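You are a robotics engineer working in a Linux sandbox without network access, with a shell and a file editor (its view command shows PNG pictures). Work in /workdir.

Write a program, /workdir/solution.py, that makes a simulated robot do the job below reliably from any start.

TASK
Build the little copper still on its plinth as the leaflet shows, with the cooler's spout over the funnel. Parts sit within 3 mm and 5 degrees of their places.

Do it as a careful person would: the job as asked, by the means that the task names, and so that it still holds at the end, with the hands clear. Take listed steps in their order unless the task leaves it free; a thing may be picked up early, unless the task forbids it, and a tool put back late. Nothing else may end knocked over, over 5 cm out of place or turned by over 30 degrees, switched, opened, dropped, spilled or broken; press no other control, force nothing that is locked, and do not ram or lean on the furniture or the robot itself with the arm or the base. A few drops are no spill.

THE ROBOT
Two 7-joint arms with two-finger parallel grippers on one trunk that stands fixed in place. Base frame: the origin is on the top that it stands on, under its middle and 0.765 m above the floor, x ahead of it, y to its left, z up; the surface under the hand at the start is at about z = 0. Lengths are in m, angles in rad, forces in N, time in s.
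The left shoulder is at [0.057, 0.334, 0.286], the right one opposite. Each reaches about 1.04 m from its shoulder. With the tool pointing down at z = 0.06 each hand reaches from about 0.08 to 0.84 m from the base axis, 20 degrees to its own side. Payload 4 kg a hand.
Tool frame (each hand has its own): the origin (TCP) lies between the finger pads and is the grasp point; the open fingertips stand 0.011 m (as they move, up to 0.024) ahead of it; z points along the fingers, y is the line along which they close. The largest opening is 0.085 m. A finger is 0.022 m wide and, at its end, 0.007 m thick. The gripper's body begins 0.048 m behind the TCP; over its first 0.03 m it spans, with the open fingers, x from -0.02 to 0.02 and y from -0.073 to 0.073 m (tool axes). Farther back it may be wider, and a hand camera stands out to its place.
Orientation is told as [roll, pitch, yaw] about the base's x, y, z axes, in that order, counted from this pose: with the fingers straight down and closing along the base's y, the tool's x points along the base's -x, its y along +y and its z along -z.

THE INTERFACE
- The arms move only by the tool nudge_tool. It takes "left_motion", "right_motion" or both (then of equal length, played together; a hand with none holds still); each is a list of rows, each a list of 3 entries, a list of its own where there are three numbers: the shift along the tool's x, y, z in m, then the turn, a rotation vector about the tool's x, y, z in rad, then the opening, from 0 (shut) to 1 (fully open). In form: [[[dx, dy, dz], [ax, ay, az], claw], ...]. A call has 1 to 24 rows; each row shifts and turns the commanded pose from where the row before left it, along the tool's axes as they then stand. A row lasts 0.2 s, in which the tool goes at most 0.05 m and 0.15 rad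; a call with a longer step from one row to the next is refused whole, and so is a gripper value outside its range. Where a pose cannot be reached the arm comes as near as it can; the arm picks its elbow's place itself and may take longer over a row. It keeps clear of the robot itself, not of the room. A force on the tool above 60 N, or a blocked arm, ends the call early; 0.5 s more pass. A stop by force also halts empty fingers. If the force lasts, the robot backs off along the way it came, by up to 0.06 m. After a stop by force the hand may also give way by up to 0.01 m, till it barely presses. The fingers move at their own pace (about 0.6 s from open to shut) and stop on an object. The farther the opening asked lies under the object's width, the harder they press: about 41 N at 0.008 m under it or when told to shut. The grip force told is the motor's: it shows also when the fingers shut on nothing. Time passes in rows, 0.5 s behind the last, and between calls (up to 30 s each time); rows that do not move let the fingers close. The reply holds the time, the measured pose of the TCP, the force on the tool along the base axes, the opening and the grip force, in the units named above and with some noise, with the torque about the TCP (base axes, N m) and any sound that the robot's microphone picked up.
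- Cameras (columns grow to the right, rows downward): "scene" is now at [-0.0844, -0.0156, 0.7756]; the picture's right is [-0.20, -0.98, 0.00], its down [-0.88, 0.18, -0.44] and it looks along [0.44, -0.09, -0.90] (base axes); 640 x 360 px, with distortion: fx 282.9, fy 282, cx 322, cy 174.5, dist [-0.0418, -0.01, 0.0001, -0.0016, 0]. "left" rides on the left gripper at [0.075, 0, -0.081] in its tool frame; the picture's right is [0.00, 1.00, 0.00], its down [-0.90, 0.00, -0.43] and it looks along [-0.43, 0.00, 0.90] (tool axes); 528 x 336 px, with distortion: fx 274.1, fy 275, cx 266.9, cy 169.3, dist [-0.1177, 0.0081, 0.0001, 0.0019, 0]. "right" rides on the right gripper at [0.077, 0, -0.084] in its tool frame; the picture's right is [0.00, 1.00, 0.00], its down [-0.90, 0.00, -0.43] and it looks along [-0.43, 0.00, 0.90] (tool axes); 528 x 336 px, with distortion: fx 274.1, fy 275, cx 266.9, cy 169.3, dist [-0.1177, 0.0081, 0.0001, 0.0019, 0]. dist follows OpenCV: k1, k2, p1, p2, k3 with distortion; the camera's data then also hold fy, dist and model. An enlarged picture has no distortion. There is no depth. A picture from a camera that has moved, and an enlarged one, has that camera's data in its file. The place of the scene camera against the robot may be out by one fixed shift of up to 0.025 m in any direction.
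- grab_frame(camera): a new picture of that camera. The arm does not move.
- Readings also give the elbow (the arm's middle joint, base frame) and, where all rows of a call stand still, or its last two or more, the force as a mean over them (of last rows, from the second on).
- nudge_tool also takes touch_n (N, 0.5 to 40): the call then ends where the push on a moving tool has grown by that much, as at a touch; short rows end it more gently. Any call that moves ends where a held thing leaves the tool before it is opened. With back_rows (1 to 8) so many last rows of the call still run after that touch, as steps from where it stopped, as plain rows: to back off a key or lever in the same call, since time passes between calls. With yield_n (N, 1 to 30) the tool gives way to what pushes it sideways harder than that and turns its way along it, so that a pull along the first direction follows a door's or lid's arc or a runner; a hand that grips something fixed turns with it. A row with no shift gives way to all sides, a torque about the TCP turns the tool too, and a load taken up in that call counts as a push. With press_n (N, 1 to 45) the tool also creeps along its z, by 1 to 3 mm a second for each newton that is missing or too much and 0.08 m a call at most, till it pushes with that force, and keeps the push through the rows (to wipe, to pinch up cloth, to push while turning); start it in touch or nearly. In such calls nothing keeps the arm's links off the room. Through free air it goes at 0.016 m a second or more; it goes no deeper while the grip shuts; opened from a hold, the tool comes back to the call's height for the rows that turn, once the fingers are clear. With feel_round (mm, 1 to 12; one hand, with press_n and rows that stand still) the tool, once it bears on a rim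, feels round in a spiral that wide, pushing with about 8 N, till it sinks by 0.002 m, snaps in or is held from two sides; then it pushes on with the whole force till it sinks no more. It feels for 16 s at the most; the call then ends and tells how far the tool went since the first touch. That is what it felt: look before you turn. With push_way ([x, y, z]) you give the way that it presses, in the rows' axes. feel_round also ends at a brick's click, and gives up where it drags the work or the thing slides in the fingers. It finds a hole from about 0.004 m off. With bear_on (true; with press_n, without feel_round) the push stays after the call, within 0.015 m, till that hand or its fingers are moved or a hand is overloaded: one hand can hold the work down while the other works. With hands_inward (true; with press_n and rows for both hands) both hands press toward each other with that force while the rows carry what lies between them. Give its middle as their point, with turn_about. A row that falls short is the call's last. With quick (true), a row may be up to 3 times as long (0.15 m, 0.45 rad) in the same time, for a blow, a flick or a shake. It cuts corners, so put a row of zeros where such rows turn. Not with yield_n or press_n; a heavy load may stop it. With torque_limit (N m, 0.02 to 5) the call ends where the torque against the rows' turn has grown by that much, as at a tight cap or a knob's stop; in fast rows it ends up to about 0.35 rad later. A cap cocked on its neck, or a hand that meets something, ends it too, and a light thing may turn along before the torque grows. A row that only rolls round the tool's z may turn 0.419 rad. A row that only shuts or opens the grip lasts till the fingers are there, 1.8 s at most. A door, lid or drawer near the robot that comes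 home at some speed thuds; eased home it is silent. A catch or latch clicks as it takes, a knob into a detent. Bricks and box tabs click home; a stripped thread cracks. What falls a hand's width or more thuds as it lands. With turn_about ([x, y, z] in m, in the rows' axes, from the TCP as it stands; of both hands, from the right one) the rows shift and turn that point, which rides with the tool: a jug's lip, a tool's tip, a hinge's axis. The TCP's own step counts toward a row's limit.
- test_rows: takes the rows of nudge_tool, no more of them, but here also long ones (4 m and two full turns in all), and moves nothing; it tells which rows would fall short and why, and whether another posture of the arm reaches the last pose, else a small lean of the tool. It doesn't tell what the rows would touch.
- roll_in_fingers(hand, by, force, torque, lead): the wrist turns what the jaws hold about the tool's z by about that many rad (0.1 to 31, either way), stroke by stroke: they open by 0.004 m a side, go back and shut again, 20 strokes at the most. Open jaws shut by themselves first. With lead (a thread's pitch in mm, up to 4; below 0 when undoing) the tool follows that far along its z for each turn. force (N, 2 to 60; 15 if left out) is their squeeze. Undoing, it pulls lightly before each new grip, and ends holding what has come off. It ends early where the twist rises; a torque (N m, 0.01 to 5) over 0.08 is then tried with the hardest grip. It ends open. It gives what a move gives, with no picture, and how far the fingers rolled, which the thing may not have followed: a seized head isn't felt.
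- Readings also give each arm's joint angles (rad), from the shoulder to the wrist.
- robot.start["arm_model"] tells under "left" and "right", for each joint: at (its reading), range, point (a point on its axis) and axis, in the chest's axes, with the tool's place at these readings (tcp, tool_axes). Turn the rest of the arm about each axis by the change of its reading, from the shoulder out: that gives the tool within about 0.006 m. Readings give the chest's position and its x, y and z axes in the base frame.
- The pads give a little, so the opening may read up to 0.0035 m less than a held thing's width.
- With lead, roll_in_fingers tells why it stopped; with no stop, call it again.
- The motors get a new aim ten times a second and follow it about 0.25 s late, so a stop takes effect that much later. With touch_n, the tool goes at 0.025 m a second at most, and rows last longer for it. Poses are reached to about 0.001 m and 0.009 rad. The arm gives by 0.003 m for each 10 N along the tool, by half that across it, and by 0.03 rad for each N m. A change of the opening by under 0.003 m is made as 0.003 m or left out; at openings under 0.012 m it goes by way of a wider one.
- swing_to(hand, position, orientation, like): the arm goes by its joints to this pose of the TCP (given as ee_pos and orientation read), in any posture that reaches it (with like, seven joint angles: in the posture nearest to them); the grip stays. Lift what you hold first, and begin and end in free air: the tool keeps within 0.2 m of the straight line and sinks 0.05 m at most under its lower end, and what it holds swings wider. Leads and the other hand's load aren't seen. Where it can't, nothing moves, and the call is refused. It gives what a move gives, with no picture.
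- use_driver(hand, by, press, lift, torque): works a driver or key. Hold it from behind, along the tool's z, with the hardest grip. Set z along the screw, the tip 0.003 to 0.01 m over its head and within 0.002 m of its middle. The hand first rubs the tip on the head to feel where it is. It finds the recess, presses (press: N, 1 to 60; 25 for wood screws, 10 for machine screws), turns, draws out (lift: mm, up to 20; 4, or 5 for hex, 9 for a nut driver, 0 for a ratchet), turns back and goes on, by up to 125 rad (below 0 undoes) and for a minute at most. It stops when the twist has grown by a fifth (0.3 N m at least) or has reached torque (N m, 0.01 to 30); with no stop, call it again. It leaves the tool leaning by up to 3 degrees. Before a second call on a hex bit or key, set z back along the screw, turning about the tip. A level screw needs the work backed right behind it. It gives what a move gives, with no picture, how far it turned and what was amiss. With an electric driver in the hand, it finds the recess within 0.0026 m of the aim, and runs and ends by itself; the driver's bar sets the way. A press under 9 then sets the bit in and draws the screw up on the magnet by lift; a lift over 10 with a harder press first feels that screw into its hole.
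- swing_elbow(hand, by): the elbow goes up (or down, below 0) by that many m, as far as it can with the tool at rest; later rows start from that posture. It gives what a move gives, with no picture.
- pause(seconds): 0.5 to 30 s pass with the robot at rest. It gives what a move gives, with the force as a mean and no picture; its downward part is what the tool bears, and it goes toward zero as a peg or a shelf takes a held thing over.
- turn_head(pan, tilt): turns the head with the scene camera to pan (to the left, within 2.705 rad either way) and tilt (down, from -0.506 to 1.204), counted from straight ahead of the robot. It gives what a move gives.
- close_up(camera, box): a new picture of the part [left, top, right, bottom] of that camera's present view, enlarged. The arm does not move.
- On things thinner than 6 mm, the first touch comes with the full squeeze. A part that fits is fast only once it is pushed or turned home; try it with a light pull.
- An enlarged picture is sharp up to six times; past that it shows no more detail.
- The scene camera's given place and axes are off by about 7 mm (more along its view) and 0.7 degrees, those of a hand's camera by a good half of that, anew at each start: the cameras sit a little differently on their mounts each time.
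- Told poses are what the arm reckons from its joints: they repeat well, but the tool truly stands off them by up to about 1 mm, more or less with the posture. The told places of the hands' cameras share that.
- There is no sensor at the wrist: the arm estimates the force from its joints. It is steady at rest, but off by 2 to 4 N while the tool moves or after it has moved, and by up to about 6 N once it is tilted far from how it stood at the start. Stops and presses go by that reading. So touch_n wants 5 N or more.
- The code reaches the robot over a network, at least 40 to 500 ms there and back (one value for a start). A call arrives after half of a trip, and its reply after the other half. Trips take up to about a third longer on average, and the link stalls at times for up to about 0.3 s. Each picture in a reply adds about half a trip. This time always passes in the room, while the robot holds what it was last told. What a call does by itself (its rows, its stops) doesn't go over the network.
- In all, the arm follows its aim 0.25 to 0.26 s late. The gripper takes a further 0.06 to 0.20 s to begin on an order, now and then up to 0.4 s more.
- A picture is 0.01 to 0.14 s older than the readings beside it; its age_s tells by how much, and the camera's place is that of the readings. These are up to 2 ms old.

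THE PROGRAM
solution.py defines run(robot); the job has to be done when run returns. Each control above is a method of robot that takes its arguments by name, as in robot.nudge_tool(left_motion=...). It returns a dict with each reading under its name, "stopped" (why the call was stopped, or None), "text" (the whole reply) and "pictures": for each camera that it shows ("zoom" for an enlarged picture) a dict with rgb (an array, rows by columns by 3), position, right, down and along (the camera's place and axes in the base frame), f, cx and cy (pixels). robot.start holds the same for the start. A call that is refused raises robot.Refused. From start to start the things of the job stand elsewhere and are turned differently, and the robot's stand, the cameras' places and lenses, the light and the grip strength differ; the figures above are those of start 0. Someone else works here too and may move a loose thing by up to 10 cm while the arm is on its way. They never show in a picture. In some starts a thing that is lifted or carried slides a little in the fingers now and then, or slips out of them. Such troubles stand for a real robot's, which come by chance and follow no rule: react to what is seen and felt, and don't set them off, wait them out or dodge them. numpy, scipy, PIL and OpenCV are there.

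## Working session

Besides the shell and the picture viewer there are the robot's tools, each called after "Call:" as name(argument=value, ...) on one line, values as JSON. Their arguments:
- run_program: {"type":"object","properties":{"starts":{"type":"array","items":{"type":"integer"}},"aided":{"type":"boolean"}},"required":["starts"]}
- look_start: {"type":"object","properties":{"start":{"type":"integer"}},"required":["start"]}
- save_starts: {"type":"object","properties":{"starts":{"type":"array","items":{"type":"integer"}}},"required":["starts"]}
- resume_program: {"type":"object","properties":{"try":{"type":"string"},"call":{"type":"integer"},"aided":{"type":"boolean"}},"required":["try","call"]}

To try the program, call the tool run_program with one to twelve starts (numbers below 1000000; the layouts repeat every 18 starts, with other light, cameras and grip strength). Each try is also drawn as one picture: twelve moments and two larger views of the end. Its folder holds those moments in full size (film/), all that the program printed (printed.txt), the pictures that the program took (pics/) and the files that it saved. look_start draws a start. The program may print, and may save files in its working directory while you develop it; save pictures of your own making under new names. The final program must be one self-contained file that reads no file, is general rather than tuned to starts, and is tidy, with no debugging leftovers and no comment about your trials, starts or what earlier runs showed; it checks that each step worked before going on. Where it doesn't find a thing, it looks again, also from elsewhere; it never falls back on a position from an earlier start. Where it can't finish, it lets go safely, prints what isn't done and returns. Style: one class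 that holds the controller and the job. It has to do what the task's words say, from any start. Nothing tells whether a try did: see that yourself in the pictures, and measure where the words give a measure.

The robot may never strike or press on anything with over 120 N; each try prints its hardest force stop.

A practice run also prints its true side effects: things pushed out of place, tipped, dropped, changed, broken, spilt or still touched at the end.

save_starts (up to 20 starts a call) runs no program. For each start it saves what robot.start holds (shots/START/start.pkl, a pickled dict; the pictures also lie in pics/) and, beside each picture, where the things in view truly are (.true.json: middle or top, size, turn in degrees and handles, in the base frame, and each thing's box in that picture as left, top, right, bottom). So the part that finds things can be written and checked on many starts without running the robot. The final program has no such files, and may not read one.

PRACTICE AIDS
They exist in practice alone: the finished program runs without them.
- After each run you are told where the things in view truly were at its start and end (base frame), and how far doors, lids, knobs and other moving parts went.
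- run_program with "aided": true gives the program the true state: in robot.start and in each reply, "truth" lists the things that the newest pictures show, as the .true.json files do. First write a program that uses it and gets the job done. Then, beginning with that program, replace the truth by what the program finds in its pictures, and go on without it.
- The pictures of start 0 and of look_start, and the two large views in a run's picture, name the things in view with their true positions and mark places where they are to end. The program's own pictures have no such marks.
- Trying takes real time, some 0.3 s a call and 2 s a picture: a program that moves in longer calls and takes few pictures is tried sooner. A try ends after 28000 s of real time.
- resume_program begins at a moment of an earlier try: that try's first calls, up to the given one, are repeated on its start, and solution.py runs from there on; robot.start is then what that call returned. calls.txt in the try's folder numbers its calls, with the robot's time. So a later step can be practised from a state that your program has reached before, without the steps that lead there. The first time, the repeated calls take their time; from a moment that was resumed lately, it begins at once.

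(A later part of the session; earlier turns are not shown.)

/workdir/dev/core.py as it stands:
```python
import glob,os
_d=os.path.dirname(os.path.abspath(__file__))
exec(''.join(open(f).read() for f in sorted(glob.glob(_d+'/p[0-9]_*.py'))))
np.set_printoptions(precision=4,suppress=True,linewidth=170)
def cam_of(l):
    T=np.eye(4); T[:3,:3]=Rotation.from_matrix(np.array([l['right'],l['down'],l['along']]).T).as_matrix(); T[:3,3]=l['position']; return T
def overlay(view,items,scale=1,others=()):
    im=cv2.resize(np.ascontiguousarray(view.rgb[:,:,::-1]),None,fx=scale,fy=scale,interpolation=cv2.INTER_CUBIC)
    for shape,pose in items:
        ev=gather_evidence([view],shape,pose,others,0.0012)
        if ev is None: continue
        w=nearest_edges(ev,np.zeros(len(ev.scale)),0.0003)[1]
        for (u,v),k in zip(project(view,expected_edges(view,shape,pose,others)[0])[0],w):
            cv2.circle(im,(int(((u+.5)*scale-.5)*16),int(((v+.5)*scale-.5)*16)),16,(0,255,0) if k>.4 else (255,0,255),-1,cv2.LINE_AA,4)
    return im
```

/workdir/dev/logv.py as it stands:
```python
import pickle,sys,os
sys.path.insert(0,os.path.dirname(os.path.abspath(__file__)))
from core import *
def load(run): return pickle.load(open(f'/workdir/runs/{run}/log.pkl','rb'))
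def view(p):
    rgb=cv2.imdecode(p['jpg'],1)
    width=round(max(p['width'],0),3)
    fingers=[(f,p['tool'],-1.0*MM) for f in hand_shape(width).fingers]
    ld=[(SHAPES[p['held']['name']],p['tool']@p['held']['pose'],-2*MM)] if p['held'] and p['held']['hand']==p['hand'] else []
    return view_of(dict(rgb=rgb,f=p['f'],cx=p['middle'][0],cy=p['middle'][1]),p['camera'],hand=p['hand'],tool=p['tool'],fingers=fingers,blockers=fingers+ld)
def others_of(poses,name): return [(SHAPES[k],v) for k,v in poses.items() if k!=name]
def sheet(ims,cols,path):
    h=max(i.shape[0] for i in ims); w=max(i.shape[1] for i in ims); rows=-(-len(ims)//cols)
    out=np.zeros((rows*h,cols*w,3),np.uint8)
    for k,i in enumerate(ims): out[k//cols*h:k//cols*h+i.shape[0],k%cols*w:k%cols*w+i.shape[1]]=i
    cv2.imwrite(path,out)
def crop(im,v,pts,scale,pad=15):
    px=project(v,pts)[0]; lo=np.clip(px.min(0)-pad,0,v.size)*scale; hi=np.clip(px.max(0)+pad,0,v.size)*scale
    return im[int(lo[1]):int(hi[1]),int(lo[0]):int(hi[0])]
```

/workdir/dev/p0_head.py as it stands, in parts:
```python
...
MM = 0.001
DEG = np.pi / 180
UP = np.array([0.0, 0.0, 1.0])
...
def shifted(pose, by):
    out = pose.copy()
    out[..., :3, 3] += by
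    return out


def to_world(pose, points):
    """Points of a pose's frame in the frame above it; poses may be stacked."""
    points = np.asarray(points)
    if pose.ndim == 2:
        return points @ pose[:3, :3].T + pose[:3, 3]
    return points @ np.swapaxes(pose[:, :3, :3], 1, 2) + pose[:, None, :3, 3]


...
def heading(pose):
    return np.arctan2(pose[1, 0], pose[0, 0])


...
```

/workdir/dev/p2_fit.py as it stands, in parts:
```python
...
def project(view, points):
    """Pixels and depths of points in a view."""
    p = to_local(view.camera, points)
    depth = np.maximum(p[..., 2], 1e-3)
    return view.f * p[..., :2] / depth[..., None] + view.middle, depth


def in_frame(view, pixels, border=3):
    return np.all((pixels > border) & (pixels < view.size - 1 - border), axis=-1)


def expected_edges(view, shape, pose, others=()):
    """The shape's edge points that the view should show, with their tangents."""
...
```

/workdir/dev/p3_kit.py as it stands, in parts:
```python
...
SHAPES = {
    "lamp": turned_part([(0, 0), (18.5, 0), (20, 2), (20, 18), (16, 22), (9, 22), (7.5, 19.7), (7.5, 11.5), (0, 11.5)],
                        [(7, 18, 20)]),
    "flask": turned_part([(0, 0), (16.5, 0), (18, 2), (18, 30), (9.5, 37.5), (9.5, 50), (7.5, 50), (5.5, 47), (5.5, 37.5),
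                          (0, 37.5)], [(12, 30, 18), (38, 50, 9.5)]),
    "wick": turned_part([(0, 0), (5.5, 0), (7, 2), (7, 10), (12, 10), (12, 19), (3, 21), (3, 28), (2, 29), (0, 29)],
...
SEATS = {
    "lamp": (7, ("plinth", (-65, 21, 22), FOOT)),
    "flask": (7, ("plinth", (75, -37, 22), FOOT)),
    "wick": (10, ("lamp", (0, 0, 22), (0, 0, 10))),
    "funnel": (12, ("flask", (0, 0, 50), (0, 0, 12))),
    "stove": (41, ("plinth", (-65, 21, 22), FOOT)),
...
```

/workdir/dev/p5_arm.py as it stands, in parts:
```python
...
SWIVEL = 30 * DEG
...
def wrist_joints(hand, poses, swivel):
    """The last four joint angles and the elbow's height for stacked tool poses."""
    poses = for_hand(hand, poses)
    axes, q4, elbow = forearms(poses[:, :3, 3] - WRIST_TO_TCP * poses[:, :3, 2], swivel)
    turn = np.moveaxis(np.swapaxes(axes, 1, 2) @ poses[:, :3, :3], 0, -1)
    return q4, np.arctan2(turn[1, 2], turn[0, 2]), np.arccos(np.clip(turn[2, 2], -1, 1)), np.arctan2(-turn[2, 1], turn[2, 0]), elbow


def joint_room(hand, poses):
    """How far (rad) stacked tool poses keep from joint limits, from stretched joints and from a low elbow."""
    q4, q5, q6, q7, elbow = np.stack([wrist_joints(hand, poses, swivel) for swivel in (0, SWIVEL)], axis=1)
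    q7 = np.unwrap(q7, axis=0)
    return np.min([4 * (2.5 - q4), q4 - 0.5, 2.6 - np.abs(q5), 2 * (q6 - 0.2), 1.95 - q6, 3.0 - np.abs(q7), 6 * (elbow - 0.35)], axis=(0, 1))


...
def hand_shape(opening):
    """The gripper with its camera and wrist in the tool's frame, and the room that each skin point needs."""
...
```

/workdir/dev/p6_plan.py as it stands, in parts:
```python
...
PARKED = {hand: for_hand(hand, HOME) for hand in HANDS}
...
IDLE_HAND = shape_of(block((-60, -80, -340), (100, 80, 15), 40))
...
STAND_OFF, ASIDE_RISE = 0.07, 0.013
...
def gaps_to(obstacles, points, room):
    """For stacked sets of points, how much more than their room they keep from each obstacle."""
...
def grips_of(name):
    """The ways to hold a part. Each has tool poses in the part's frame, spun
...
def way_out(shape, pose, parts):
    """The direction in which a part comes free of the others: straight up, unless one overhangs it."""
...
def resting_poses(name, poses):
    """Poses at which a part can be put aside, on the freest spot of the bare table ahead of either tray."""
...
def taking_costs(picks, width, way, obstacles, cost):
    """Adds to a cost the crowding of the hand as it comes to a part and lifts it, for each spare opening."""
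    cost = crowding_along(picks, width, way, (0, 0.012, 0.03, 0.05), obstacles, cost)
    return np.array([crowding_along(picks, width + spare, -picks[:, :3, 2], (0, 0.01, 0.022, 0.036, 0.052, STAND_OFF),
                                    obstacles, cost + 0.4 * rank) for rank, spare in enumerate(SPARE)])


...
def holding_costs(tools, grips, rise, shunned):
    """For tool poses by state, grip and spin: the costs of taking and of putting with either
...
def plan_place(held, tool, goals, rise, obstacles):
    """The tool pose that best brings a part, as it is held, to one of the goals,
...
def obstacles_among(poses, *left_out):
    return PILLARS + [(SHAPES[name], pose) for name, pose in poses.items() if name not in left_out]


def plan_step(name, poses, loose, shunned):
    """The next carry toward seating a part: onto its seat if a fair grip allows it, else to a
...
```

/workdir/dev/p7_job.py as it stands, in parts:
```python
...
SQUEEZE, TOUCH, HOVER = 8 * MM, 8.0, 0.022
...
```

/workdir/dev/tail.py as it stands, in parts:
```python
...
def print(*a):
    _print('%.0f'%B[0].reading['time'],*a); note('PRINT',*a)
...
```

Call:
run_program(starts=[3,4,5,9,11,12], aided=true)

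```text
start 3: the program ran to its end; ended at 893 s after 411 calls; force stops 0; side effects: none; picture: runs/018_start3/film.png
truly, at the start (base frame, m): copper still plinth middle [0.275, -0.046, 0.015], turned -91.0 degrees; spirit lamp middle [0.218, 0.126, 0.019], turned -145.0 degrees; wick holder middle [0.194, 0.213, 0.023], turned 149.0 degrees; still stove middle [0.202, 0.357, 0.033], turned -142.0 degrees; still boiler middle [0.449, 0.297, 0.046], turned 10.0 degrees; still seal ring middle [0.297, 0.307, 0.013], turned -91.0 degrees; still column middle [0.297, 0.159, 0.031], turned -91.0 degrees; lavender basket middle [0.367, 0.191, 0.034], turned -96.0 degrees; still head middle [0.237, -0.241, 0.038], turned 68.0 degrees; lavender water flask middle [0.121, -0.24, 0.018], turned -87.0 degrees; tiny enamel funnel middle [0.189, -0.319, 0.023], turned -91.0 degrees; cooler pedestal middle [0.205, -0.475, 0.022], turned -9.0 degrees; little cooler tub middle [0.352, -0.314, 0.042], turned -3.0 degrees; cooling coil middle [0.271, -0.322, 0.045], turned -91.0 degrees; swan neck pipe middle [0.414, -0.329, 0.051], turned -91.0 degrees; still thermometer middle [0.172, 0.271, 0.02], turned -57.0 degrees
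truly, at the end (base frame, m): copper still plinth middle [0.275, -0.046, 0.015], turned -91.0 degrees; spirit lamp middle [0.299, 0.019, 0.033], turned -146.0 degrees; wick holder middle [0.299, 0.019, 0.049], turned 142.0 degrees; still stove middle [0.299, 0.018, 0.049], turned -127.0 degrees; still boiler middle [0.449, 0.297, 0.046], turned 10.0 degrees; still seal ring middle [0.297, 0.307, 0.013], turned -91.0 degrees; still column middle [0.297, 0.159, 0.031], turned -91.0 degrees; lavender basket middle [0.367, 0.191, 0.034], turned -96.0 degrees; still head middle [0.237, -0.241, 0.038], turned 68.0 degrees; lavender water flask middle [0.238, -0.121, 0.047], turned 160.0 degrees; tiny enamel funnel middle [0.237, -0.121, 0.075], turned -92.0 degrees; cooler pedestal middle [0.205, -0.475, 0.022], turned -9.0 degrees; little cooler tub middle [0.352, -0.314, 0.042], turned -3.0 degrees; cooling coil middle [0.271, -0.322, 0.045], turned -91.0 degrees; swan neck pipe middle [0.414, -0.329, 0.051], turned -91.0 degrees; still thermometer middle [0.172, 0.271, 0.02], turned -57.0 degrees
404 no grip can take the pedestal
477 no grip can take the pedestal
556 no grip can take the pedestal
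634 no grip can take the pedestal
719 no grip can take the pedestal
798 no grip can take the pedestal
876 no grip can take the pedestal
893 Not built in: pedestal, boiler, tub, seal, coil, column, basket, head, pipe, thermometer
built 5 sim 893 real 1297

start 4: the program ran to its end; ended at 1036 s after 469 calls; force stops 0; side effects: none; picture: runs/018_start4/film.png
truly, at the start (base frame, m): copper still plinth middle [0.278, -0.109, 0.015], turned -89.0 degrees; spirit lamp middle [0.205, 0.11, 0.019], turned -91.0 degrees; wick holder middle [0.175, 0.2, 0.023], turned 158.0 degrees; still stove middle [0.165, 0.279, 0.032], turned -62.0 degrees; still boiler middle [0.426, 0.278, 0.046], turned 167.0 degrees; still seal ring middle [0.3, 0.246, 0.013], turned -79.0 degrees; still column middle [0.297, 0.109, 0.031], turned -91.0 degrees; lavender basket middle [0.395, 0.095, 0.034], turned 20.0 degrees; still head middle [0.331, -0.304, 0.038], turned -91.0 degrees; lavender water flask middle [0.151, -0.224, 0.018], turned 15.0 degrees; tiny enamel funnel middle [0.208, -0.414, 0.023], turned -173.0 degrees; little cooler tub middle [0.314, -0.453, 0.042], turned -76.0 degrees; cooling coil middle [0.259, -0.345, 0.045], turned 86.0 degrees; swan neck pipe middle [0.414, -0.379, 0.051], turned -91.0 degrees; still thermometer middle [0.276, 0.182, 0.02], turned -91.0 degrees; little copper still leaflet middle [0.545, -0.102, 0.133], turned -90.0 degrees
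truly, at the end (base frame, m): copper still plinth middle [0.277, -0.109, 0.015], turned -89.0 degrees; still stove middle [0.297, -0.043, 0.049], turned -61.0 degrees; still boiler middle [0.297, -0.043, 0.106], turned 167.0 degrees; still seal ring middle [0.297, -0.043, 0.13], turned -81.0 degrees; still column middle [0.296, -0.043, 0.157], turned -91.0 degrees; lavender basket middle [0.296, -0.042, 0.169], turned 21.0 degrees; still head middle [0.296, -0.043, 0.203], turned -91.0 degrees; lavender water flask middle [0.243, -0.185, 0.047], turned -18.0 degrees; tiny enamel funnel middle [0.242, -0.184, 0.075], turned -165.0 degrees; cooler pedestal middle [0.301, -0.184, 0.062], turned -169.0 degrees; little cooler tub middle [0.284, -0.183, 0.128], turned -89.0 degrees; cooling coil middle [0.299, -0.183, 0.143], turned -88.0 degrees; swan neck pipe middle [0.297, -0.112, 0.212], turned -89.0 degrees; still thermometer middle [0.295, -0.042, 0.251], turned 15.0 degrees; right little copper still parts board middle [0.299, -0.376, 0.035], turned -91.0 degrees
1036 The still is built.
built 15 sim 1036 real 1484

start 5: the program ran to its end; ended at 328 s after 152 calls; force stops 0; side effects: none; picture: runs/018_start5/film.png
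truly, at the start (base frame, m): copper still plinth middle [0.277, 0.019, 0.015], turned -84.0 degrees; spirit lamp middle [0.212, 0.228, 0.019], turned -91.0 degrees; wick holder middle [0.18, 0.288, 0.023], turned -145.0 degrees; still stove middle [0.196, 0.376, 0.035], turned -108.0 degrees; still boiler middle [0.392, 0.399, 0.046], turned -63.0 degrees; still seal ring middle [0.278, 0.364, 0.013], turned 8.0 degrees; still column middle [0.466, 0.292, 0.029], turned 96.0 degrees; lavender basket middle [0.386, 0.266, 0.034], turned -157.0 degrees; still head middle [0.331, -0.204, 0.038], turned -91.0 degrees; lavender water flask middle [0.247, -0.192, 0.033], turned 54.0 degrees; tiny enamel funnel middle [0.137, -0.308, 0.011], turned 68.0 degrees; cooler pedestal middle [0.198, -0.425, 0.022], turned -164.0 degrees; little cooler tub middle [0.319, -0.39, 0.043], turned 149.0 degrees; cooling coil middle [0.146, -0.195, 0.042], turned 89.0 degrees; swan neck pipe middle [0.414, -0.279, 0.051], turned -91.0 degrees; still thermometer middle [0.326, 0.296, 0.02], turned -85.0 degrees
truly, at the end (base frame, m): copper still plinth middle [0.277, 0.019, 0.015], turned -84.0 degrees; spirit lamp middle [0.293, 0.085, 0.033], turned -87.0 degrees; wick holder middle [0.293, 0.084, 0.049], turned -136.0 degrees; still stove middle [0.196, 0.376, 0.035], turned -108.0 degrees; still boiler middle [0.392, 0.399, 0.046], turned -63.0 degrees; still seal ring middle [0.278, 0.364, 0.013], turned 8.0 degrees; still column middle [0.466, 0.292, 0.029], turned 96.0 degrees; lavender basket middle [0.386, 0.266, 0.034], turned -157.0 degrees; still head middle [0.331, -0.204, 0.038], turned -91.0 degrees; lavender water flask middle [0.249, -0.06, 0.047], turned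 61.0 degrees; tiny enamel funnel middle [0.138, -0.309, 0.011], turned 69.0 degrees; cooler pedestal middle [0.198, -0.425, 0.022], turned -164.0 degrees; little cooler tub middle [0.319, -0.39, 0.043], turned 149.0 degrees; cooling coil middle [0.146, -0.195, 0.042], turned 89.0 degrees; swan neck pipe middle [0.414, -0.279, 0.051], turned -91.0 degrees; still thermometer middle [0.326, 0.296, 0.02], turned -85.0 degrees
310 the right hand finds no free way
310 the right hand finds no free way
310 the right hand finds no free way
310 the right hand finds no free way
310 the right hand finds no free way
310 the right hand finds no free way
310 the right hand finds no free way
328 Not built in: funnel, stove, pedestal, boiler, tub, seal, coil, column, basket, head, pipe, thermometer
built 3 sim 328 real 718

start 9: the program ran to its end; ended at 1004 s after 519 calls; force stops 0; side effects: none; picture: runs/018_start9/film.png
truly, at the start (base frame, m): copper still plinth middle [0.275, -0.096, 0.015], turned -91.0 degrees; spirit lamp middle [0.378, 0.232, 0.019], turned -27.0 degrees; wick holder middle [0.215, 0.177, 0.023], turned -84.0 degrees; still stove middle [0.182, 0.246, 0.035], turned -79.0 degrees; still boiler middle [0.471, 0.289, 0.042], turned -168.0 degrees; still seal ring middle [0.293, 0.272, 0.013], turned -102.0 degrees; still column middle [0.349, 0.094, 0.031], turned -67.0 degrees; lavender basket middle [0.415, 0.134, 0.034], turned -84.0 degrees; still head middle [0.331, -0.304, 0.038], turned -91.0 degrees; lavender water flask middle [0.218, -0.295, 0.033], turned 72.0 degrees; tiny enamel funnel middle [0.157, -0.249, 0.011], turned -58.0 degrees; little cooler tub middle [0.296, -0.466, 0.042], turned 0.0 degrees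; cooling coil middle [0.271, -0.372, 0.045], turned -91.0 degrees; swan neck pipe middle [0.414, -0.379, 0.051], turned -91.0 degrees; still thermometer middle [0.289, 0.186, 0.02], turned -84.0 degrees; little copper still leaflet middle [0.59, -0.064, 0.133], turned -83.0 degrees
truly, at the end (base frame, m): copper still plinth middle [0.275, -0.096, 0.015], turned -91.0 degrees; spirit lamp middle [0.299, -0.032, 0.033], turned -29.0 degrees; still stove middle [0.299, -0.032, 0.049], turned -80.0 degrees; still boiler middle [0.299, -0.033, 0.106], turned -170.0 degrees; still seal ring middle [0.3, -0.033, 0.13], turned -102.0 degrees; still column middle [0.3, -0.033, 0.157], turned -68.0 degrees; lavender basket middle [0.299, -0.034, 0.169], turned -81.0 degrees; still head middle [0.3, -0.033, 0.203], turned -93.0 degrees; lavender water flask middle [0.238, -0.17, 0.047], turned 70.0 degrees; tiny enamel funnel middle [0.239, -0.17, 0.075], turned -30.0 degrees; cooler pedestal middle [0.296, -0.172, 0.062], turned 2.0 degrees; little cooler tub middle [0.28, -0.172, 0.128], turned -91.0 degrees; cooling coil middle [0.297, -0.173, 0.143], turned -91.0 degrees; swan neck pipe middle [0.299, -0.103, 0.212], turned -92.0 degrees; still thermometer middle [0.302, -0.033, 0.251], turned 4.0 degrees; right little copper still parts board middle [0.299, -0.377, 0.035], turned -91.0 degrees
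487 the tub slipped out of the fingers
1004 The still is built.
built 15 sim 1004 real 1460

start 11: the program ran to its end; ended at 929 s after 515 calls; force stops 0; side effects: none; picture: runs/018_start11/film.png
truly, at the start (base frame, m): copper still plinth middle [0.304, 0.002, 0.015], turned 71.0 degrees; spirit lamp middle [0.232, 0.222, 0.019], turned -72.0 degrees; wick holder middle [0.213, 0.328, 0.023], turned 4.0 degrees; still stove middle [0.201, 0.407, 0.031], turned -167.0 degrees; still boiler middle [0.43, 0.352, 0.046], turned -138.0 degrees; still seal ring middle [0.318, 0.355, 0.013], turned -92.0 degrees; still column middle [0.315, 0.207, 0.031], turned -92.0 degrees; lavender basket middle [0.449, 0.24, 0.034], turned -1.0 degrees; still head middle [0.327, -0.199, 0.038], turned -89.0 degrees; lavender water flask middle [0.182, -0.213, 0.033], turned 6.0 degrees; tiny enamel funnel middle [0.188, -0.269, 0.023], turned -89.0 degrees; cooler pedestal middle [0.255, -0.195, 0.048], turned 8.0 degrees; little cooler tub middle [0.237, -0.359, 0.042], turned 74.0 degrees; cooling coil middle [0.356, -0.372, 0.045], turned 89.0 degrees; swan neck pipe middle [0.413, -0.271, 0.051], turned -89.0 degrees; still thermometer middle [0.374, 0.22, 0.02], turned -111.0 degrees
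truly, at the end (base frame, m): copper still plinth middle [0.304, 0.002, 0.015], turned 71.0 degrees; still stove middle [0.263, -0.053, 0.049], turned -155.0 degrees; still boiler middle [0.264, -0.053, 0.106], turned -142.0 degrees; still seal ring middle [0.264, -0.053, 0.13], turned -97.0 degrees; still column middle [0.264, -0.053, 0.157], turned -97.0 degrees; lavender basket middle [0.265, -0.054, 0.169], turned -7.0 degrees; still head middle [0.265, -0.053, 0.203], turned -93.0 degrees; lavender water flask middle [0.363, 0.062, 0.047], turned 2.0 degrees; tiny enamel funnel middle [0.363, 0.061, 0.075], turned -92.0 degrees; cooler pedestal middle [0.307, 0.081, 0.062], turned 4.0 degrees; little cooler tub middle [0.323, 0.076, 0.129], turned 71.0 degrees; cooling coil middle [0.308, 0.081, 0.143], turned 71.0 degrees; swan neck pipe middle [0.286, 0.013, 0.212], turned 73.0 degrees; still thermometer middle [0.265, -0.054, 0.251], turned -179.0 degrees
929 The still is built.
built 15 sim 929 real 1369

start 12: the program ran to its end; ended at 570 s after 262 calls; force stops 0; side effects: none; picture: runs/018_start12/film.png
truly, at the start (base frame, m): copper still plinth middle [0.268, 0.015, 0.015], turned -87.0 degrees; spirit lamp middle [0.205, 0.21, 0.019], turned -91.0 degrees; wick holder middle [0.137, 0.311, 0.012], turned -46.0 degrees; still stove middle [0.179, 0.381, 0.033], turned -156.0 degrees; still boiler middle [0.466, 0.341, 0.043], turned -63.0 degrees; still seal ring middle [0.297, 0.357, 0.013], turned -91.0 degrees; still column middle [0.297, 0.209, 0.031], turned -91.0 degrees; lavender basket middle [0.395, 0.215, 0.034], turned -91.0 degrees; still head middle [0.31, -0.188, 0.038], turned 53.0 degrees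; lavender water flask middle [0.171, -0.171, 0.033], turned -69.0 degrees; tiny enamel funnel middle [0.374, -0.271, 0.023], turned 176.0 degrees; cooler pedestal middle [0.202, -0.298, 0.048], turned -80.0 degrees; little cooler tub middle [0.314, -0.353, 0.042], turned -76.0 degrees; cooling coil middle [0.271, -0.272, 0.045], turned -91.0 degrees; swan neck pipe middle [0.414, -0.279, 0.051], turned -91.0 degrees; still thermometer middle [0.32, 0.273, 0.02], turned -144.0 degrees
truly, at the end (base frame, m): copper still plinth middle [0.268, 0.015, 0.015], turned -87.0 degrees; spirit lamp middle [0.286, 0.082, 0.033], turned -86.0 degrees; wick holder middle [0.141, 0.315, 0.012], turned -63.0 degrees; still stove middle [0.612, 0.317, 0.027], turned -143.0 degrees; still boiler middle [0.466, 0.341, 0.043], turned -63.0 degrees; still seal ring middle [0.297, 0.357, 0.013], turned -91.0 degrees; still column middle [0.297, 0.209, 0.031], turned -91.0 degrees; lavender basket middle [0.395, 0.215, 0.034], turned -91.0 degrees; still head middle [0.31, -0.188, 0.038], turned 53.0 degrees; lavender water flask middle [0.236, -0.062, 0.047], turned -65.0 degrees; tiny enamel funnel middle [0.374, -0.271, 0.023], turned 176.0 degrees; cooler pedestal middle [0.202, -0.298, 0.048], turned -80.0 degrees; little cooler tub middle [0.314, -0.353, 0.042], turned -76.0 degrees; cooling coil middle [0.271, -0.272, 0.045], turned -91.0 degrees; swan neck pipe middle [0.414, -0.279, 0.051], turned -91.0 degrees; still thermometer middle [0.32, 0.273, 0.02], turned -144.0 degrees
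308 the right hand finds no free way
425 the right hand finds no free way
544 the right hand finds no free way
544 the right hand finds no free way
544 the right hand finds no free way
544 the right hand finds no free way
544 the right hand finds no free way
570 Not built in: wick, funnel, stove, pedestal, boiler, tub, seal, coil, column, basket, head, pipe, thermometer
built 2 sim 570 real 916
```

```bash
cd /workdir; grep -n -E "PLAN|PRINT|LOWER" runs/018_start5/log.txt | cut -c1-170 | head -14; echo; grep -B14 -m1 "PRINT" runs/018_start5/log.txt | cut -c1-210; echo ======; grep -E "PLAN|PRINT|LOWER" runs/018_start12/log.txt | cut -c1-170 | head -20;  grep -B8 -m1 "PRINT" runs/018_start12/log.txt | cut -c1-210
```

```text
48: 134.2 c52 PLAN lamp right cost 1.8 w 40 open 56 lean 0>0 goal [291.33  85.13  21.95] real 472
75: 208.0 c76  LOWER lamp above 0.6 lateral [-0.87  0.96] F [-0.2  3.2  1.5] truth d [-0.84  1.35  0.63] tilt 0 yaw -88.0
81: 212.3 c80 PLAN flask right cost 0.6 w 36 open 52 lean 15>15 goal [248.7  -59.98  21.97] real 557
107: 243.4 c101  LOWER flask above -0.4 lateral [-0.14  1.08] F [-0.2  4.2  0.2] truth d [-0.49  1.19 -0.41] tilt 0 yaw 60.0
113: 247.8 c105 PLAN wick right cost 3.0 w 24 open 40 lean 0>0 goal [292.13  84.33  33.98] real 604
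139: 281.4 c126  LOWER wick above -0.6 lateral [-0.59  1.28] F [-0.4  3.7  0.9] truth d [-0.96  1.58 -1.1 ] tilt 1 yaw -139.0
145: 285.7 c130 PLAN funnel right cost 8.8 w 32 open 48 lean 46>98 goal [ 537.74 -364.71    3.44] real 662
159: 309.9 c141 PRINT the right hand finds no free way
162: 309.9 c142 PRINT the right hand finds no free way
165: 309.9 c143 PRINT the right hand finds no free way
168: 309.9 c144 PRINT the right hand finds no free way
171: 309.9 c145 PRINT the right hand finds no free way
174: 309.9 c146 PRINT the right hand finds no free way
177: 309.9 c147 PRINT the right hand finds no free way

 285.7 c130 PLAN funnel right cost 8.8 w 32 open 48 lean 46>98 goal [ 537.74 -364.71    3.44] real 662
 297.2 c131   move r 17  ok z 78.4 err [-1.06 -0.3   0.29] [-1.5   2.52 -2.4 ] F [-0.2  0.5 -0.2] w 48.5/0 q [0.0, 0.7, -0.1, 2.2, 0.0, 1.0, -0.2]
 297.2 c132   look r #38 f 212
 297.2 c132  unmoved pedestal 0.66/271, coil 0.59/583
 297.2 c133   look r #39 f 579
 297.2 c133  loose funnel sup 0.84 n 171 [ 2.1   0.6  -0.06] [-0.09  0.57 -0.17] tilt 58.9 truth d [ 1.86 -1.41 -0.1 ] tilt 59 yaw 68.0
 300.0 c135   move r 1  ok z 71.0 err [-0.53 -0.19  0.41] [0.32 0.64 1.53] F [0.9 2.  0. ] w 48.5/0 q [0.0, 0.8, -0.1, 2.2, 0.0, 1.0, -0.2]
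 302.8 c136   move r 1 touch ok z 37.8 err [0.23 0.54 0.37] [ 0.25 -1.36  1.53] F [2.  1.7 1. ] w 48.5/0 q [0.0, 0.8, -0.1, 2.3, 0.1, 0.8, -0.2]
 304.6 c137   move r 1 touch ok z 29.0 err [-0.63  0.02 -0.14] [ 0.25 -1.36 -0.47] F [2.4 1.5 1.4] w 48.5/0 q [0.0, 0.9, -0.1, 2.3, 0.1, 0.8, -0.2]
 306.8 c138   move r 2  ok z 29.1 err [-0.23  0.02 -0.04] [ 0.25 -1.36  1.53] F [2.6 1.5 1.3] w 31.9/39 q [0.0, 0.9, -0.1, 2.3, 0.1, 0.8, -0.2]
 308.4 c139   move r 1  ok z 45.6 err [0.67 0.02 0.46] [0.42 3.64 0.53] F [ 0.9  1.1 -2. ] w 31.9/40 q [0.0, 0.8, -0.1, 2.3, 0.0, 0.8, -0.2]
 309.9 c140   move r 1  ok z 89.2 err [0.17 0.22 0.06] [0.42 3.64 0.53] F [ 1.1  2.  -0.8] w 31.9/39 q [0.0, 0.7, -0.1, 2.3, 0.0, 1.0, -0.2]
 309.9 c141   look r #40 f 574
 309.9 c141  held funnel sup 0.75 n 167 [-0.66 -1.64  1.55] [-0.09  0.22 -1.28] truth d [ 0.96 -1.2  -0.76] tilt 59 yaw 69.0
 309.9 c141 PRINT the right hand finds no free way
======
 124.9 c52 PLAN lamp right cost 1.7 w 40 open 56 lean 0>0 goal [286.1   81.21  21.94] real 426
 193.8 c76  LOWER lamp above 0.2 lateral [-0.75 -0.07] F [-3.3 -0.5  0.6] truth d [-0.58 -1.03  0.22] tilt 0 yaw -87.0
 198.0 c80 PLAN flask right cost 0.6 w 36 open 52 lean 15>15 goal [236.3  -62.14  21.92] real 495
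 225.2 c100  LOWER flask above 0.8 lateral [-0.66 -0.03] F [-3.1 -0.8 -0.2] truth d [-0.24  0.07  0.79] tilt 0 yaw -65.0
 229.2 c104 PLAN stove left cost 1.1 w 58 open 74 lean 31>30 goal [611.68 316.93  -0.05] real 549
 276.5 c124  LOWER stove above -0.1 lateral [ 0.77 -0.27] F [-1.1  0.   0.9] truth d [ 0.55 -0.45 -0.67] tilt 0 yaw -143.0
 280.5 c127 PLAN wick right cost 17.9 w 24 open 40 lean 30>47 goal [ 545.25 -358.25   21.91] real 610
 308.2 c140 PRINT the right hand finds no free way
 318.9 c148  LOWER wick above 0.1 lateral [ 0.49 -0.27] F [-3.9 -2.2  2.5] truth d [-1.52  0.21 -0.17] tilt 134 yaw -47.0
 395.9 c184 PLAN wick right cost 19.1 w 24 open 40 lean 31>51 goal [ 545.25 -358.25   21.91] real 751
 425.2 c195 PRINT the right hand finds no free way
 437.5 c203  LOWER wick above 0.6 lateral [0.03 0.25] F [-4.6 -0.7  1.4] truth d [-1.17  0.38  0.28] tilt 134 yaw -61.0
 515.3 c239 PLAN wick right cost 18.3 w 24 open 40 lean 17>69 goal [ 545.25 -358.25   21.91] real 873
 544.2 c250 PRINT the right hand finds no free way
 544.2 c251 PRINT the right hand finds no free way
 544.2 c252 PRINT the right hand finds no free way
 544.2 c253 PRINT the right hand finds no free way
 544.2 c254 PRINT the right hand finds no free way
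 569.7 c262 PRINT Not built in: wick, funnel, stove, pedestal, boiler, tub, seal, coil, column, basket, head, pipe, thermometer
 300.0 c134   move r 1  ok z 82.4 err [0.28 0.42 0.98] [ 2.54 -4.94  4.37] F [-2.3 -0.6  2.4] w 39.7/0 q [1.1, 1.3, -0.3, 0.6, -0.2, 1.6, -1.3]
 302.6 c135   move r 1 touch ok z 39.8 err [ 0.01  0.19 -0.61] [2.76 3.1  2.87] F [-2.7 -0.7  1.2] w 39.7/0 q [1.1, 1.3, -0.3, 0.7, -0.2, 1.4, -1.3]
 304.2 c136   move r 1 touch ok z 30.0 err [ 0.34 -0.17 -0.16] [1.19 4.32 3.9 ] F [-2.1 -0.4  2.2] w 39.7/0 q [1.1, 1.3, -0.3, 0.7, -0.2, 1.4, -1.3]
 305.3 c137   move r 2  ok z 31.0 err [-0.46  0.23  0.84] [ 4.09 -6.18 -5.66] F [-2.7  0.   2.5] w 23.7/20 q [1.1, 1.3, -0.3, 0.7, -0.2, 1.4, -1.3]
 306.9 c138   move r 1  ok z 45.5 err [ 0.74  0.43 -0.66] [ 2.63  2.1  -6.13] F [-2.9 -0.9  2.1] w 23.7/20 q [1.1, 1.3, -0.3, 0.7, -0.3, 1.4, -1.3]
 308.2 c139   move r 1  ok z 90.4 err [0.64 0.13 0.24] [-4.44  1.06  1.99] F [-2.5 -0.6 -0.3] w 23.7/19 q [1.1, 1.2, -0.3, 0.6, -0.3, 1.5, -1.3]
 308.2 c140   look r #38 f 573
 308.2 c140  held wick sup 0.82 n 128 [-3.12 -0.22  1.4 ] [0.14 1.1  0.15] truth d [ 0.41  0.39 -0.22] tilt 134 yaw -46.0
 308.2 c140 PRINT the right hand finds no free way
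```

```bash
cd /workdir && export OMP_NUM_THREADS=1 OPENBLAS_NUM_THREADS=1 && cat > /tmp/r.py <<'EOF'
import sys; sys.path.insert(0,'/workdir/dev')
from logv import *
for run,i in (('018_start5',40),('018_start12',38)):
    L=load(run); p=L['pics'][i]; held=Record(**p['held']); poses=p['poses']; hand=held.hand
    rests=resting_poses(held.name,poses)
    before=L['pics'][i-1]
    loose=[n for n in SEATS if n not in p['built']]
    from collections import defaultdict
    pl=plan_step(held.name,before['poses'],loose,defaultdict(list))
    obs=obstacles_among(poses)
    pp=plan_place(held,p['tool'],[pl.goal,*rests],ASIDE_RISE,obs)
    end=shifted(pp.place,UP*(ASIDE_RISE+HOVER)); start=p['tool']
    ld=to_world(held.pose,SHAPES[held.name].skin)
    sh=hand_shape(held.width)
    skin, room = np.vstack([sh.skin, ld]), np.r_[np.maximum(sh.room, 8 * MM), np.full(len(ld), 9 * MM)]
    obs2=obs+[(IDLE_HAND,PARKED['left'])]
    names=['pil']*3+list(poses)+['idle']
    print(run,'index',pp.index,'start',start[:3,3],start[:3,2],'end',end[:3,3],end[:3,2])
    for h in np.arange(0,0.35,0.04):
        for nm,P in (('s',start),('e',end)):
            Q=shifted(P,UP*max(0,0.09+h-P[2,3]))[None]
            g=gaps_to(obs2,to_world(Q,skin),room)[:,0]
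            print(' %s z %.2f room %.2f gap %.1f %s q'%(nm,Q[0,2,3],joint_room(hand,Q)[0],g.min()*1000,names[g.argmin()]),np.round(np.ravel(wrist_joints(hand,Q,SWIVEL/2)),2),end=' |')
        print()
EOF
python /tmp/r.py
```

```text
018_start5 index 0 start [ 0.1446 -0.3105  0.0891] [-0.7243 -0.0663 -0.6862] end [ 0.5377 -0.3573  0.0642] [ 0.      0.7193 -0.6947]
 s z 0.09 room 0.75 gap -4.3 pil q [ 2.31  0.17  0.98 -0.41  0.6 ] | e z 0.09 room 0.69 gap 988.0 cooler tray q [ 1.51 -0.5   1.14 -0.83  0.53] |
 s z 0.13 room 0.78 gap -4.3 pil q [ 2.3   0.13  1.11 -0.39  0.63] | e z 0.13 room 0.63 gap 988.0 cooler tray q [ 1.5  -0.5   1.2  -0.89  0.56] |
 s z 0.17 room 0.65 gap -4.3 pil q [ 2.27  0.09  1.26 -0.37  0.66] | e z 0.17 room 0.56 gap 1000.0 pil q [ 1.48 -0.5   1.27 -0.94  0.58] |
 s z 0.21 room 0.52 gap -4.3 pil q [ 2.22  0.06  1.41 -0.37  0.67] | e z 0.21 room 0.49 gap 1000.0 pil q [ 1.44 -0.49  1.35 -1.    0.59] |
 s z 0.25 room 0.38 gap -4.3 pil q [ 2.16  0.04  1.55 -0.37  0.69] | e z 0.25 room 0.42 gap 1000.0 pil q [ 1.39 -0.5   1.43 -1.05  0.61] |
 s z 0.29 room 0.25 gap -4.3 pil q [ 2.09  0.01  1.7  -0.37  0.69] | e z 0.29 room 0.34 gap 1000.0 pil q [ 1.33 -0.5   1.51 -1.11  0.62] |
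 s z 0.33 room 0.11 gap -4.3 pil q [ 2.01 -0.01  1.84 -0.37  0.7 ] | e z 0.33 room 0.25 gap 1000.0 pil q [ 1.26 -0.51  1.6  -1.17  0.63] |
 s z 0.37 room -0.03 gap -4.3 pil q [ 1.92 -0.03  1.97 -0.38  0.7 ] | e z 0.37 room 0.17 gap 1000.0 pil q [ 1.17 -0.53  1.69 -1.24  0.63] |
 s z 0.41 room -0.16 gap -4.3 pil q [ 1.82 -0.05  2.1  -0.4   0.7 ] | e z 0.41 room 0.08 gap 1000.0 pil q [ 1.06 -0.55  1.78 -1.31  0.64] |
018_start12 index 0 start [0.1517 0.3123 0.0895] [-0.5223 -0.0142 -0.8527] end [ 0.5456 -0.3586  0.0653] [-0.3536  0.3536 -0.866 ]
 s z 0.09 room 0.15 gap 6.0 pil q [ 0.65 -0.25  1.5  -1.32  0.43] | e z 0.09 room 0.49 gap 988.0 cooler tray q [ 1.17 -0.05  1.44 -0.63  0.52] |
 s z 0.13 room 0.10 gap 6.0 pil q [ 0.6  -0.26  1.58 -1.35  0.45] | e z 0.13 room 0.41 gap 988.0 pipe q [ 1.14 -0.05  1.52 -0.65  0.54] |
 s z 0.17 room 0.03 gap 6.0 pil q [ 0.53 -0.26  1.67 -1.39  0.46] | e z 0.17 room 0.32 gap 1000.0 pil q [ 1.1  -0.06  1.6  -0.66  0.55] |
 s z 0.21 room -0.08 gap 6.0 pil q [ 0.42 -0.27  1.77 -1.44  0.46] | e z 0.21 room 0.23 gap 1000.0 pil q [ 1.04 -0.08  1.7  -0.68  0.56] |
 s z 0.25 room -0.29 gap 6.0 pil q [ 0.21 -0.29  1.93 -1.5   0.45] | e z 0.25 room 0.13 gap 1000.0 pil q [ 0.96 -0.09  1.8  -0.71  0.57] |
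 s z 0.29 room -0.47 gap 6.0 pil q [ 0.03 -0.32  2.07 -1.56  0.44] | e z 0.29 room 0.02 gap 1000.0 pil q [ 0.87 -0.1   1.91 -0.73  0.58] |
 s z 0.33 room -0.47 gap 6.0 pil q [ 0.03 -0.34  2.11 -1.6   0.46] | e z 0.33 room -0.10 gap 1000.0 pil q [ 0.74 -0.12  2.03 -0.76  0.58] |
 s z 0.37 room -0.47 gap 6.0 pil q [ 0.03 -0.36  2.15 -1.63  0.48] | e z 0.37 room -0.24 gap 1000.0 pil q [ 0.58 -0.14  2.17 -0.79  0.58] |
 s z 0.41 room -0.47 gap 6.0 pil q [ 0.03 -0.37  2.19 -1.66  0.5 ] | e z 0.41 room -0.42 gap 1000.0 pil q [ 0.32 -0.18  2.36 -0.85  0.56] |
```

```bash
cd /workdir && export OMP_NUM_THREADS=1 OPENBLAS_NUM_THREADS=1 && grep -E "pedestal" runs/018_start3/log.txt | grep -v IDENT | cut -c1-170 | head -6; cat > /tmp/r2.py <<'EOF'
import sys; sys.path.insert(0,'/workdir/dev')
from logv import *
L=load('018_start3'); poses=L['poses']; P=poses['pedestal']; S=SHAPES['pedestal']
print(P, to_world(P,S.skin)[:,2].min()); print(poses['cooler tray'][:3,3],heading(poses['cooler tray'])/DEG)
ims=[]
for p in L['pics'][-14:]:
    v=view(p); n=len(expected_edges(v,S,P,others_of(poses,'pedestal'))[0])
    if n>100: ims.append(overlay(v,[(S,P),(SHAPES['cooler tray'],poses['cooler tray'])],1.5))
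sheet(ims[:4],2,'/tmp/o.png')
grips=grips_of('pedestal'); obs=obstacles_among(poses,'pedestal')
tools=P[None,None,None]@np.array([g.poses for g in grips])
plain,guess=holding_costs(tools,grips,0.007,[])
print(len(grips),'able',np.isfinite(guess).sum(),np.isfinite(plain[0]).sum(axis=(0,1,2)))
way=way_out(S,P,[(s,p) for s,p in obs if s.grips]); print(way)
n=0;best=[]
for g,gr in enumerate(grips):
    st=np.where(np.isfinite(plain[0,0,g]).any(axis=1),0,np.inf)
    if np.isfinite(st).any():
        c=taking_costs(tools[0,g],gr.width,way,obs,st).min(0)+plain[0,0,g].min(1)
        if np.isfinite(c).any(): best.append((round(c.min(),1),g,gr.width))
print(sorted(best)[:10],len(best))
print('rests',len(resting_poses('pedestal',poses)))
EOF
python /tmp/r2.py
```

```text
 404.1 c213 PRINT no grip can take the pedestal
 476.7 c246  loose pedestal sup 0.54 n 93 [-1.09  0.01 -1.4 ] [ 0.34 -1.94 -0.46] tilt 102.1 truth d [312.98 342.54  19.74] tilt 83 yaw -9.0
 476.7 c246 PRINT no grip can take the pedestal
 555.7 c278  loose pedestal sup 0.59 n 95 [ 1.28 -0.1   1.11] [-0.32  1.56  0.17] tilt 103.7 truth d [314.27 342.44  20.85] tilt 83 yaw -9.0
 555.7 c278 PRINT no grip can take the pedestal
 633.8 c310  loose pedestal sup 0.61 n 95 [ 0.33 -0.   -0.36] [ 0.06 -0.51 -0.16] tilt 103.2 truth d [314.6  342.44  20.49] tilt 83 yaw -9.0
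[[-0.197  -0.2093  0.9578  0.4805]
 [-0.0515  0.9778  0.2031 -0.141 ]
 [-0.979  -0.0093 -0.2034  0.0497]
 [ 0.      0.      0.      1.    ]] 0.007978957872585207
[ 0.3001 -0.3272 -0.    ] -1.0609489539971046Traceback (most recent call last):
  File "/tmp/r2.py", line 9, in <module>
    sheet(ims[:4],2,'/tmp/o.png')
    ~~~~~^^^^^^^^^^^^^^^^^^^^^^^^
  File "/workdir/dev/logv.py", line 13, in sheet
    h=max(i.shape[0] for i in ims); w=max(i.shape[1] for i in ims); rows=-(-len(ims)//cols)
ValueError: max() iterable argument is empty
```

View /tmp/o.png

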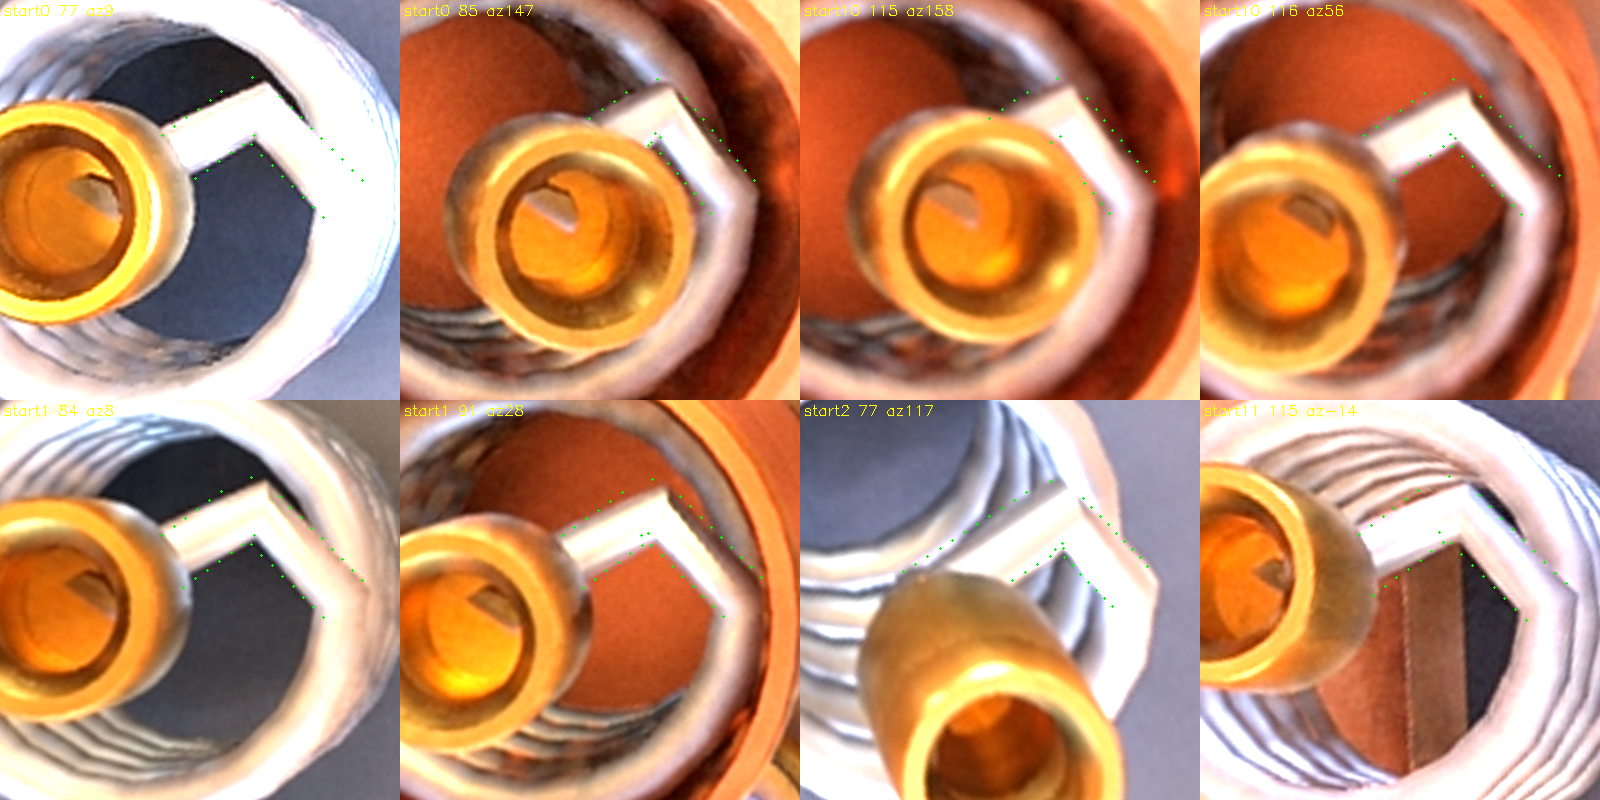

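```bash
cd /workdir && export OMP_NUM_THREADS=1 OPENBLAS_NUM_THREADS=1 && grep -E "IDENT" runs/018_start3/log.txt | cut -c1-900 | head -3; cat > /tmp/r2.py <<'EOF'
import sys; sys.path.insert(0,'/workdir/dev')
from logv import *
L=load('018_start3'); poses=L['poses']; P=poses['pedestal']; S=SHAPES['pedestal']
ims=[]
for i,p in enumerate(L['pics'][:14]):
    p=dict(p); p['camera']=p['tool']@L['mount'][p['hand']]
    v=view(p); n=len(expected_edges(v,S,P,others_of(poses,'pedestal'))[0])
    px,_=project(v,np.array([0.205,-0.475,0.022]))
    print(i,n,px.round(),in_frame(v,px))
    if n>20 or in_frame(v,px,-20): ims.append(overlay(v,[(S,P)],1))
sheet(ims[:6],3,'/tmp/o.png')
EOF
python /tmp/r2.py
```

```text
 117.6 c51 IDENT ['lamp', 'flask', 'wick', 'funnel', 'stove', 'pedestal', 'boiler', 'tub', 'seal', 'coil', 'column', 'basket', 'head', 'pipe', 'thermometer'] -> {'funnel': [0.19, -0.319, 0.008], 'seal': [0.296, 0.307, 0.008], 'head': [0.238, -0.241, 0.008], 'column': [0.297, 0.159, 0.008], 'lamp': [0.218, 0.126, 0.008], 'boiler': [0.448, 0.297, 0.008], 'tub': [0.354, -0.298, 0.008], 'basket': [0.367, 0.191, 0.008], 'wick': [0.193, 0.213, 0.008], 'thermometer': [0.171, 0.27, 0.008], 'stove': [0.201, 0.35, 0.007], 'coil': [0.272, -0.323, 0.007], 'pipe': [0.415, -0.329, 0.008], 'flask': [0.147, -0.239, 0.018], 'pedestal': [0.481, -0.141, 0.053]} real 495
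 476.7 c246 IDENT [] -> {} real 917
 555.7 c278 IDENT [] -> {} real 991
0 0 [1396.  -88.] False
1 0 [  2596. -20683.] False
2 0 [-1538. -1283.] False
3 0 [-700. -257.] False
4 0 [-310.  191.] False
5 0 [876. 348.] False
6 0 [547. 604.] False
7 0 [372. 220.] True
8 0 [194. 300.] True
9 1 [30. -0.] False
10 19 [ 93. 180.] True
11 28 [-283. -179.] False
12 24 [461. 335.] False
13 28 [590. -57.] False
```

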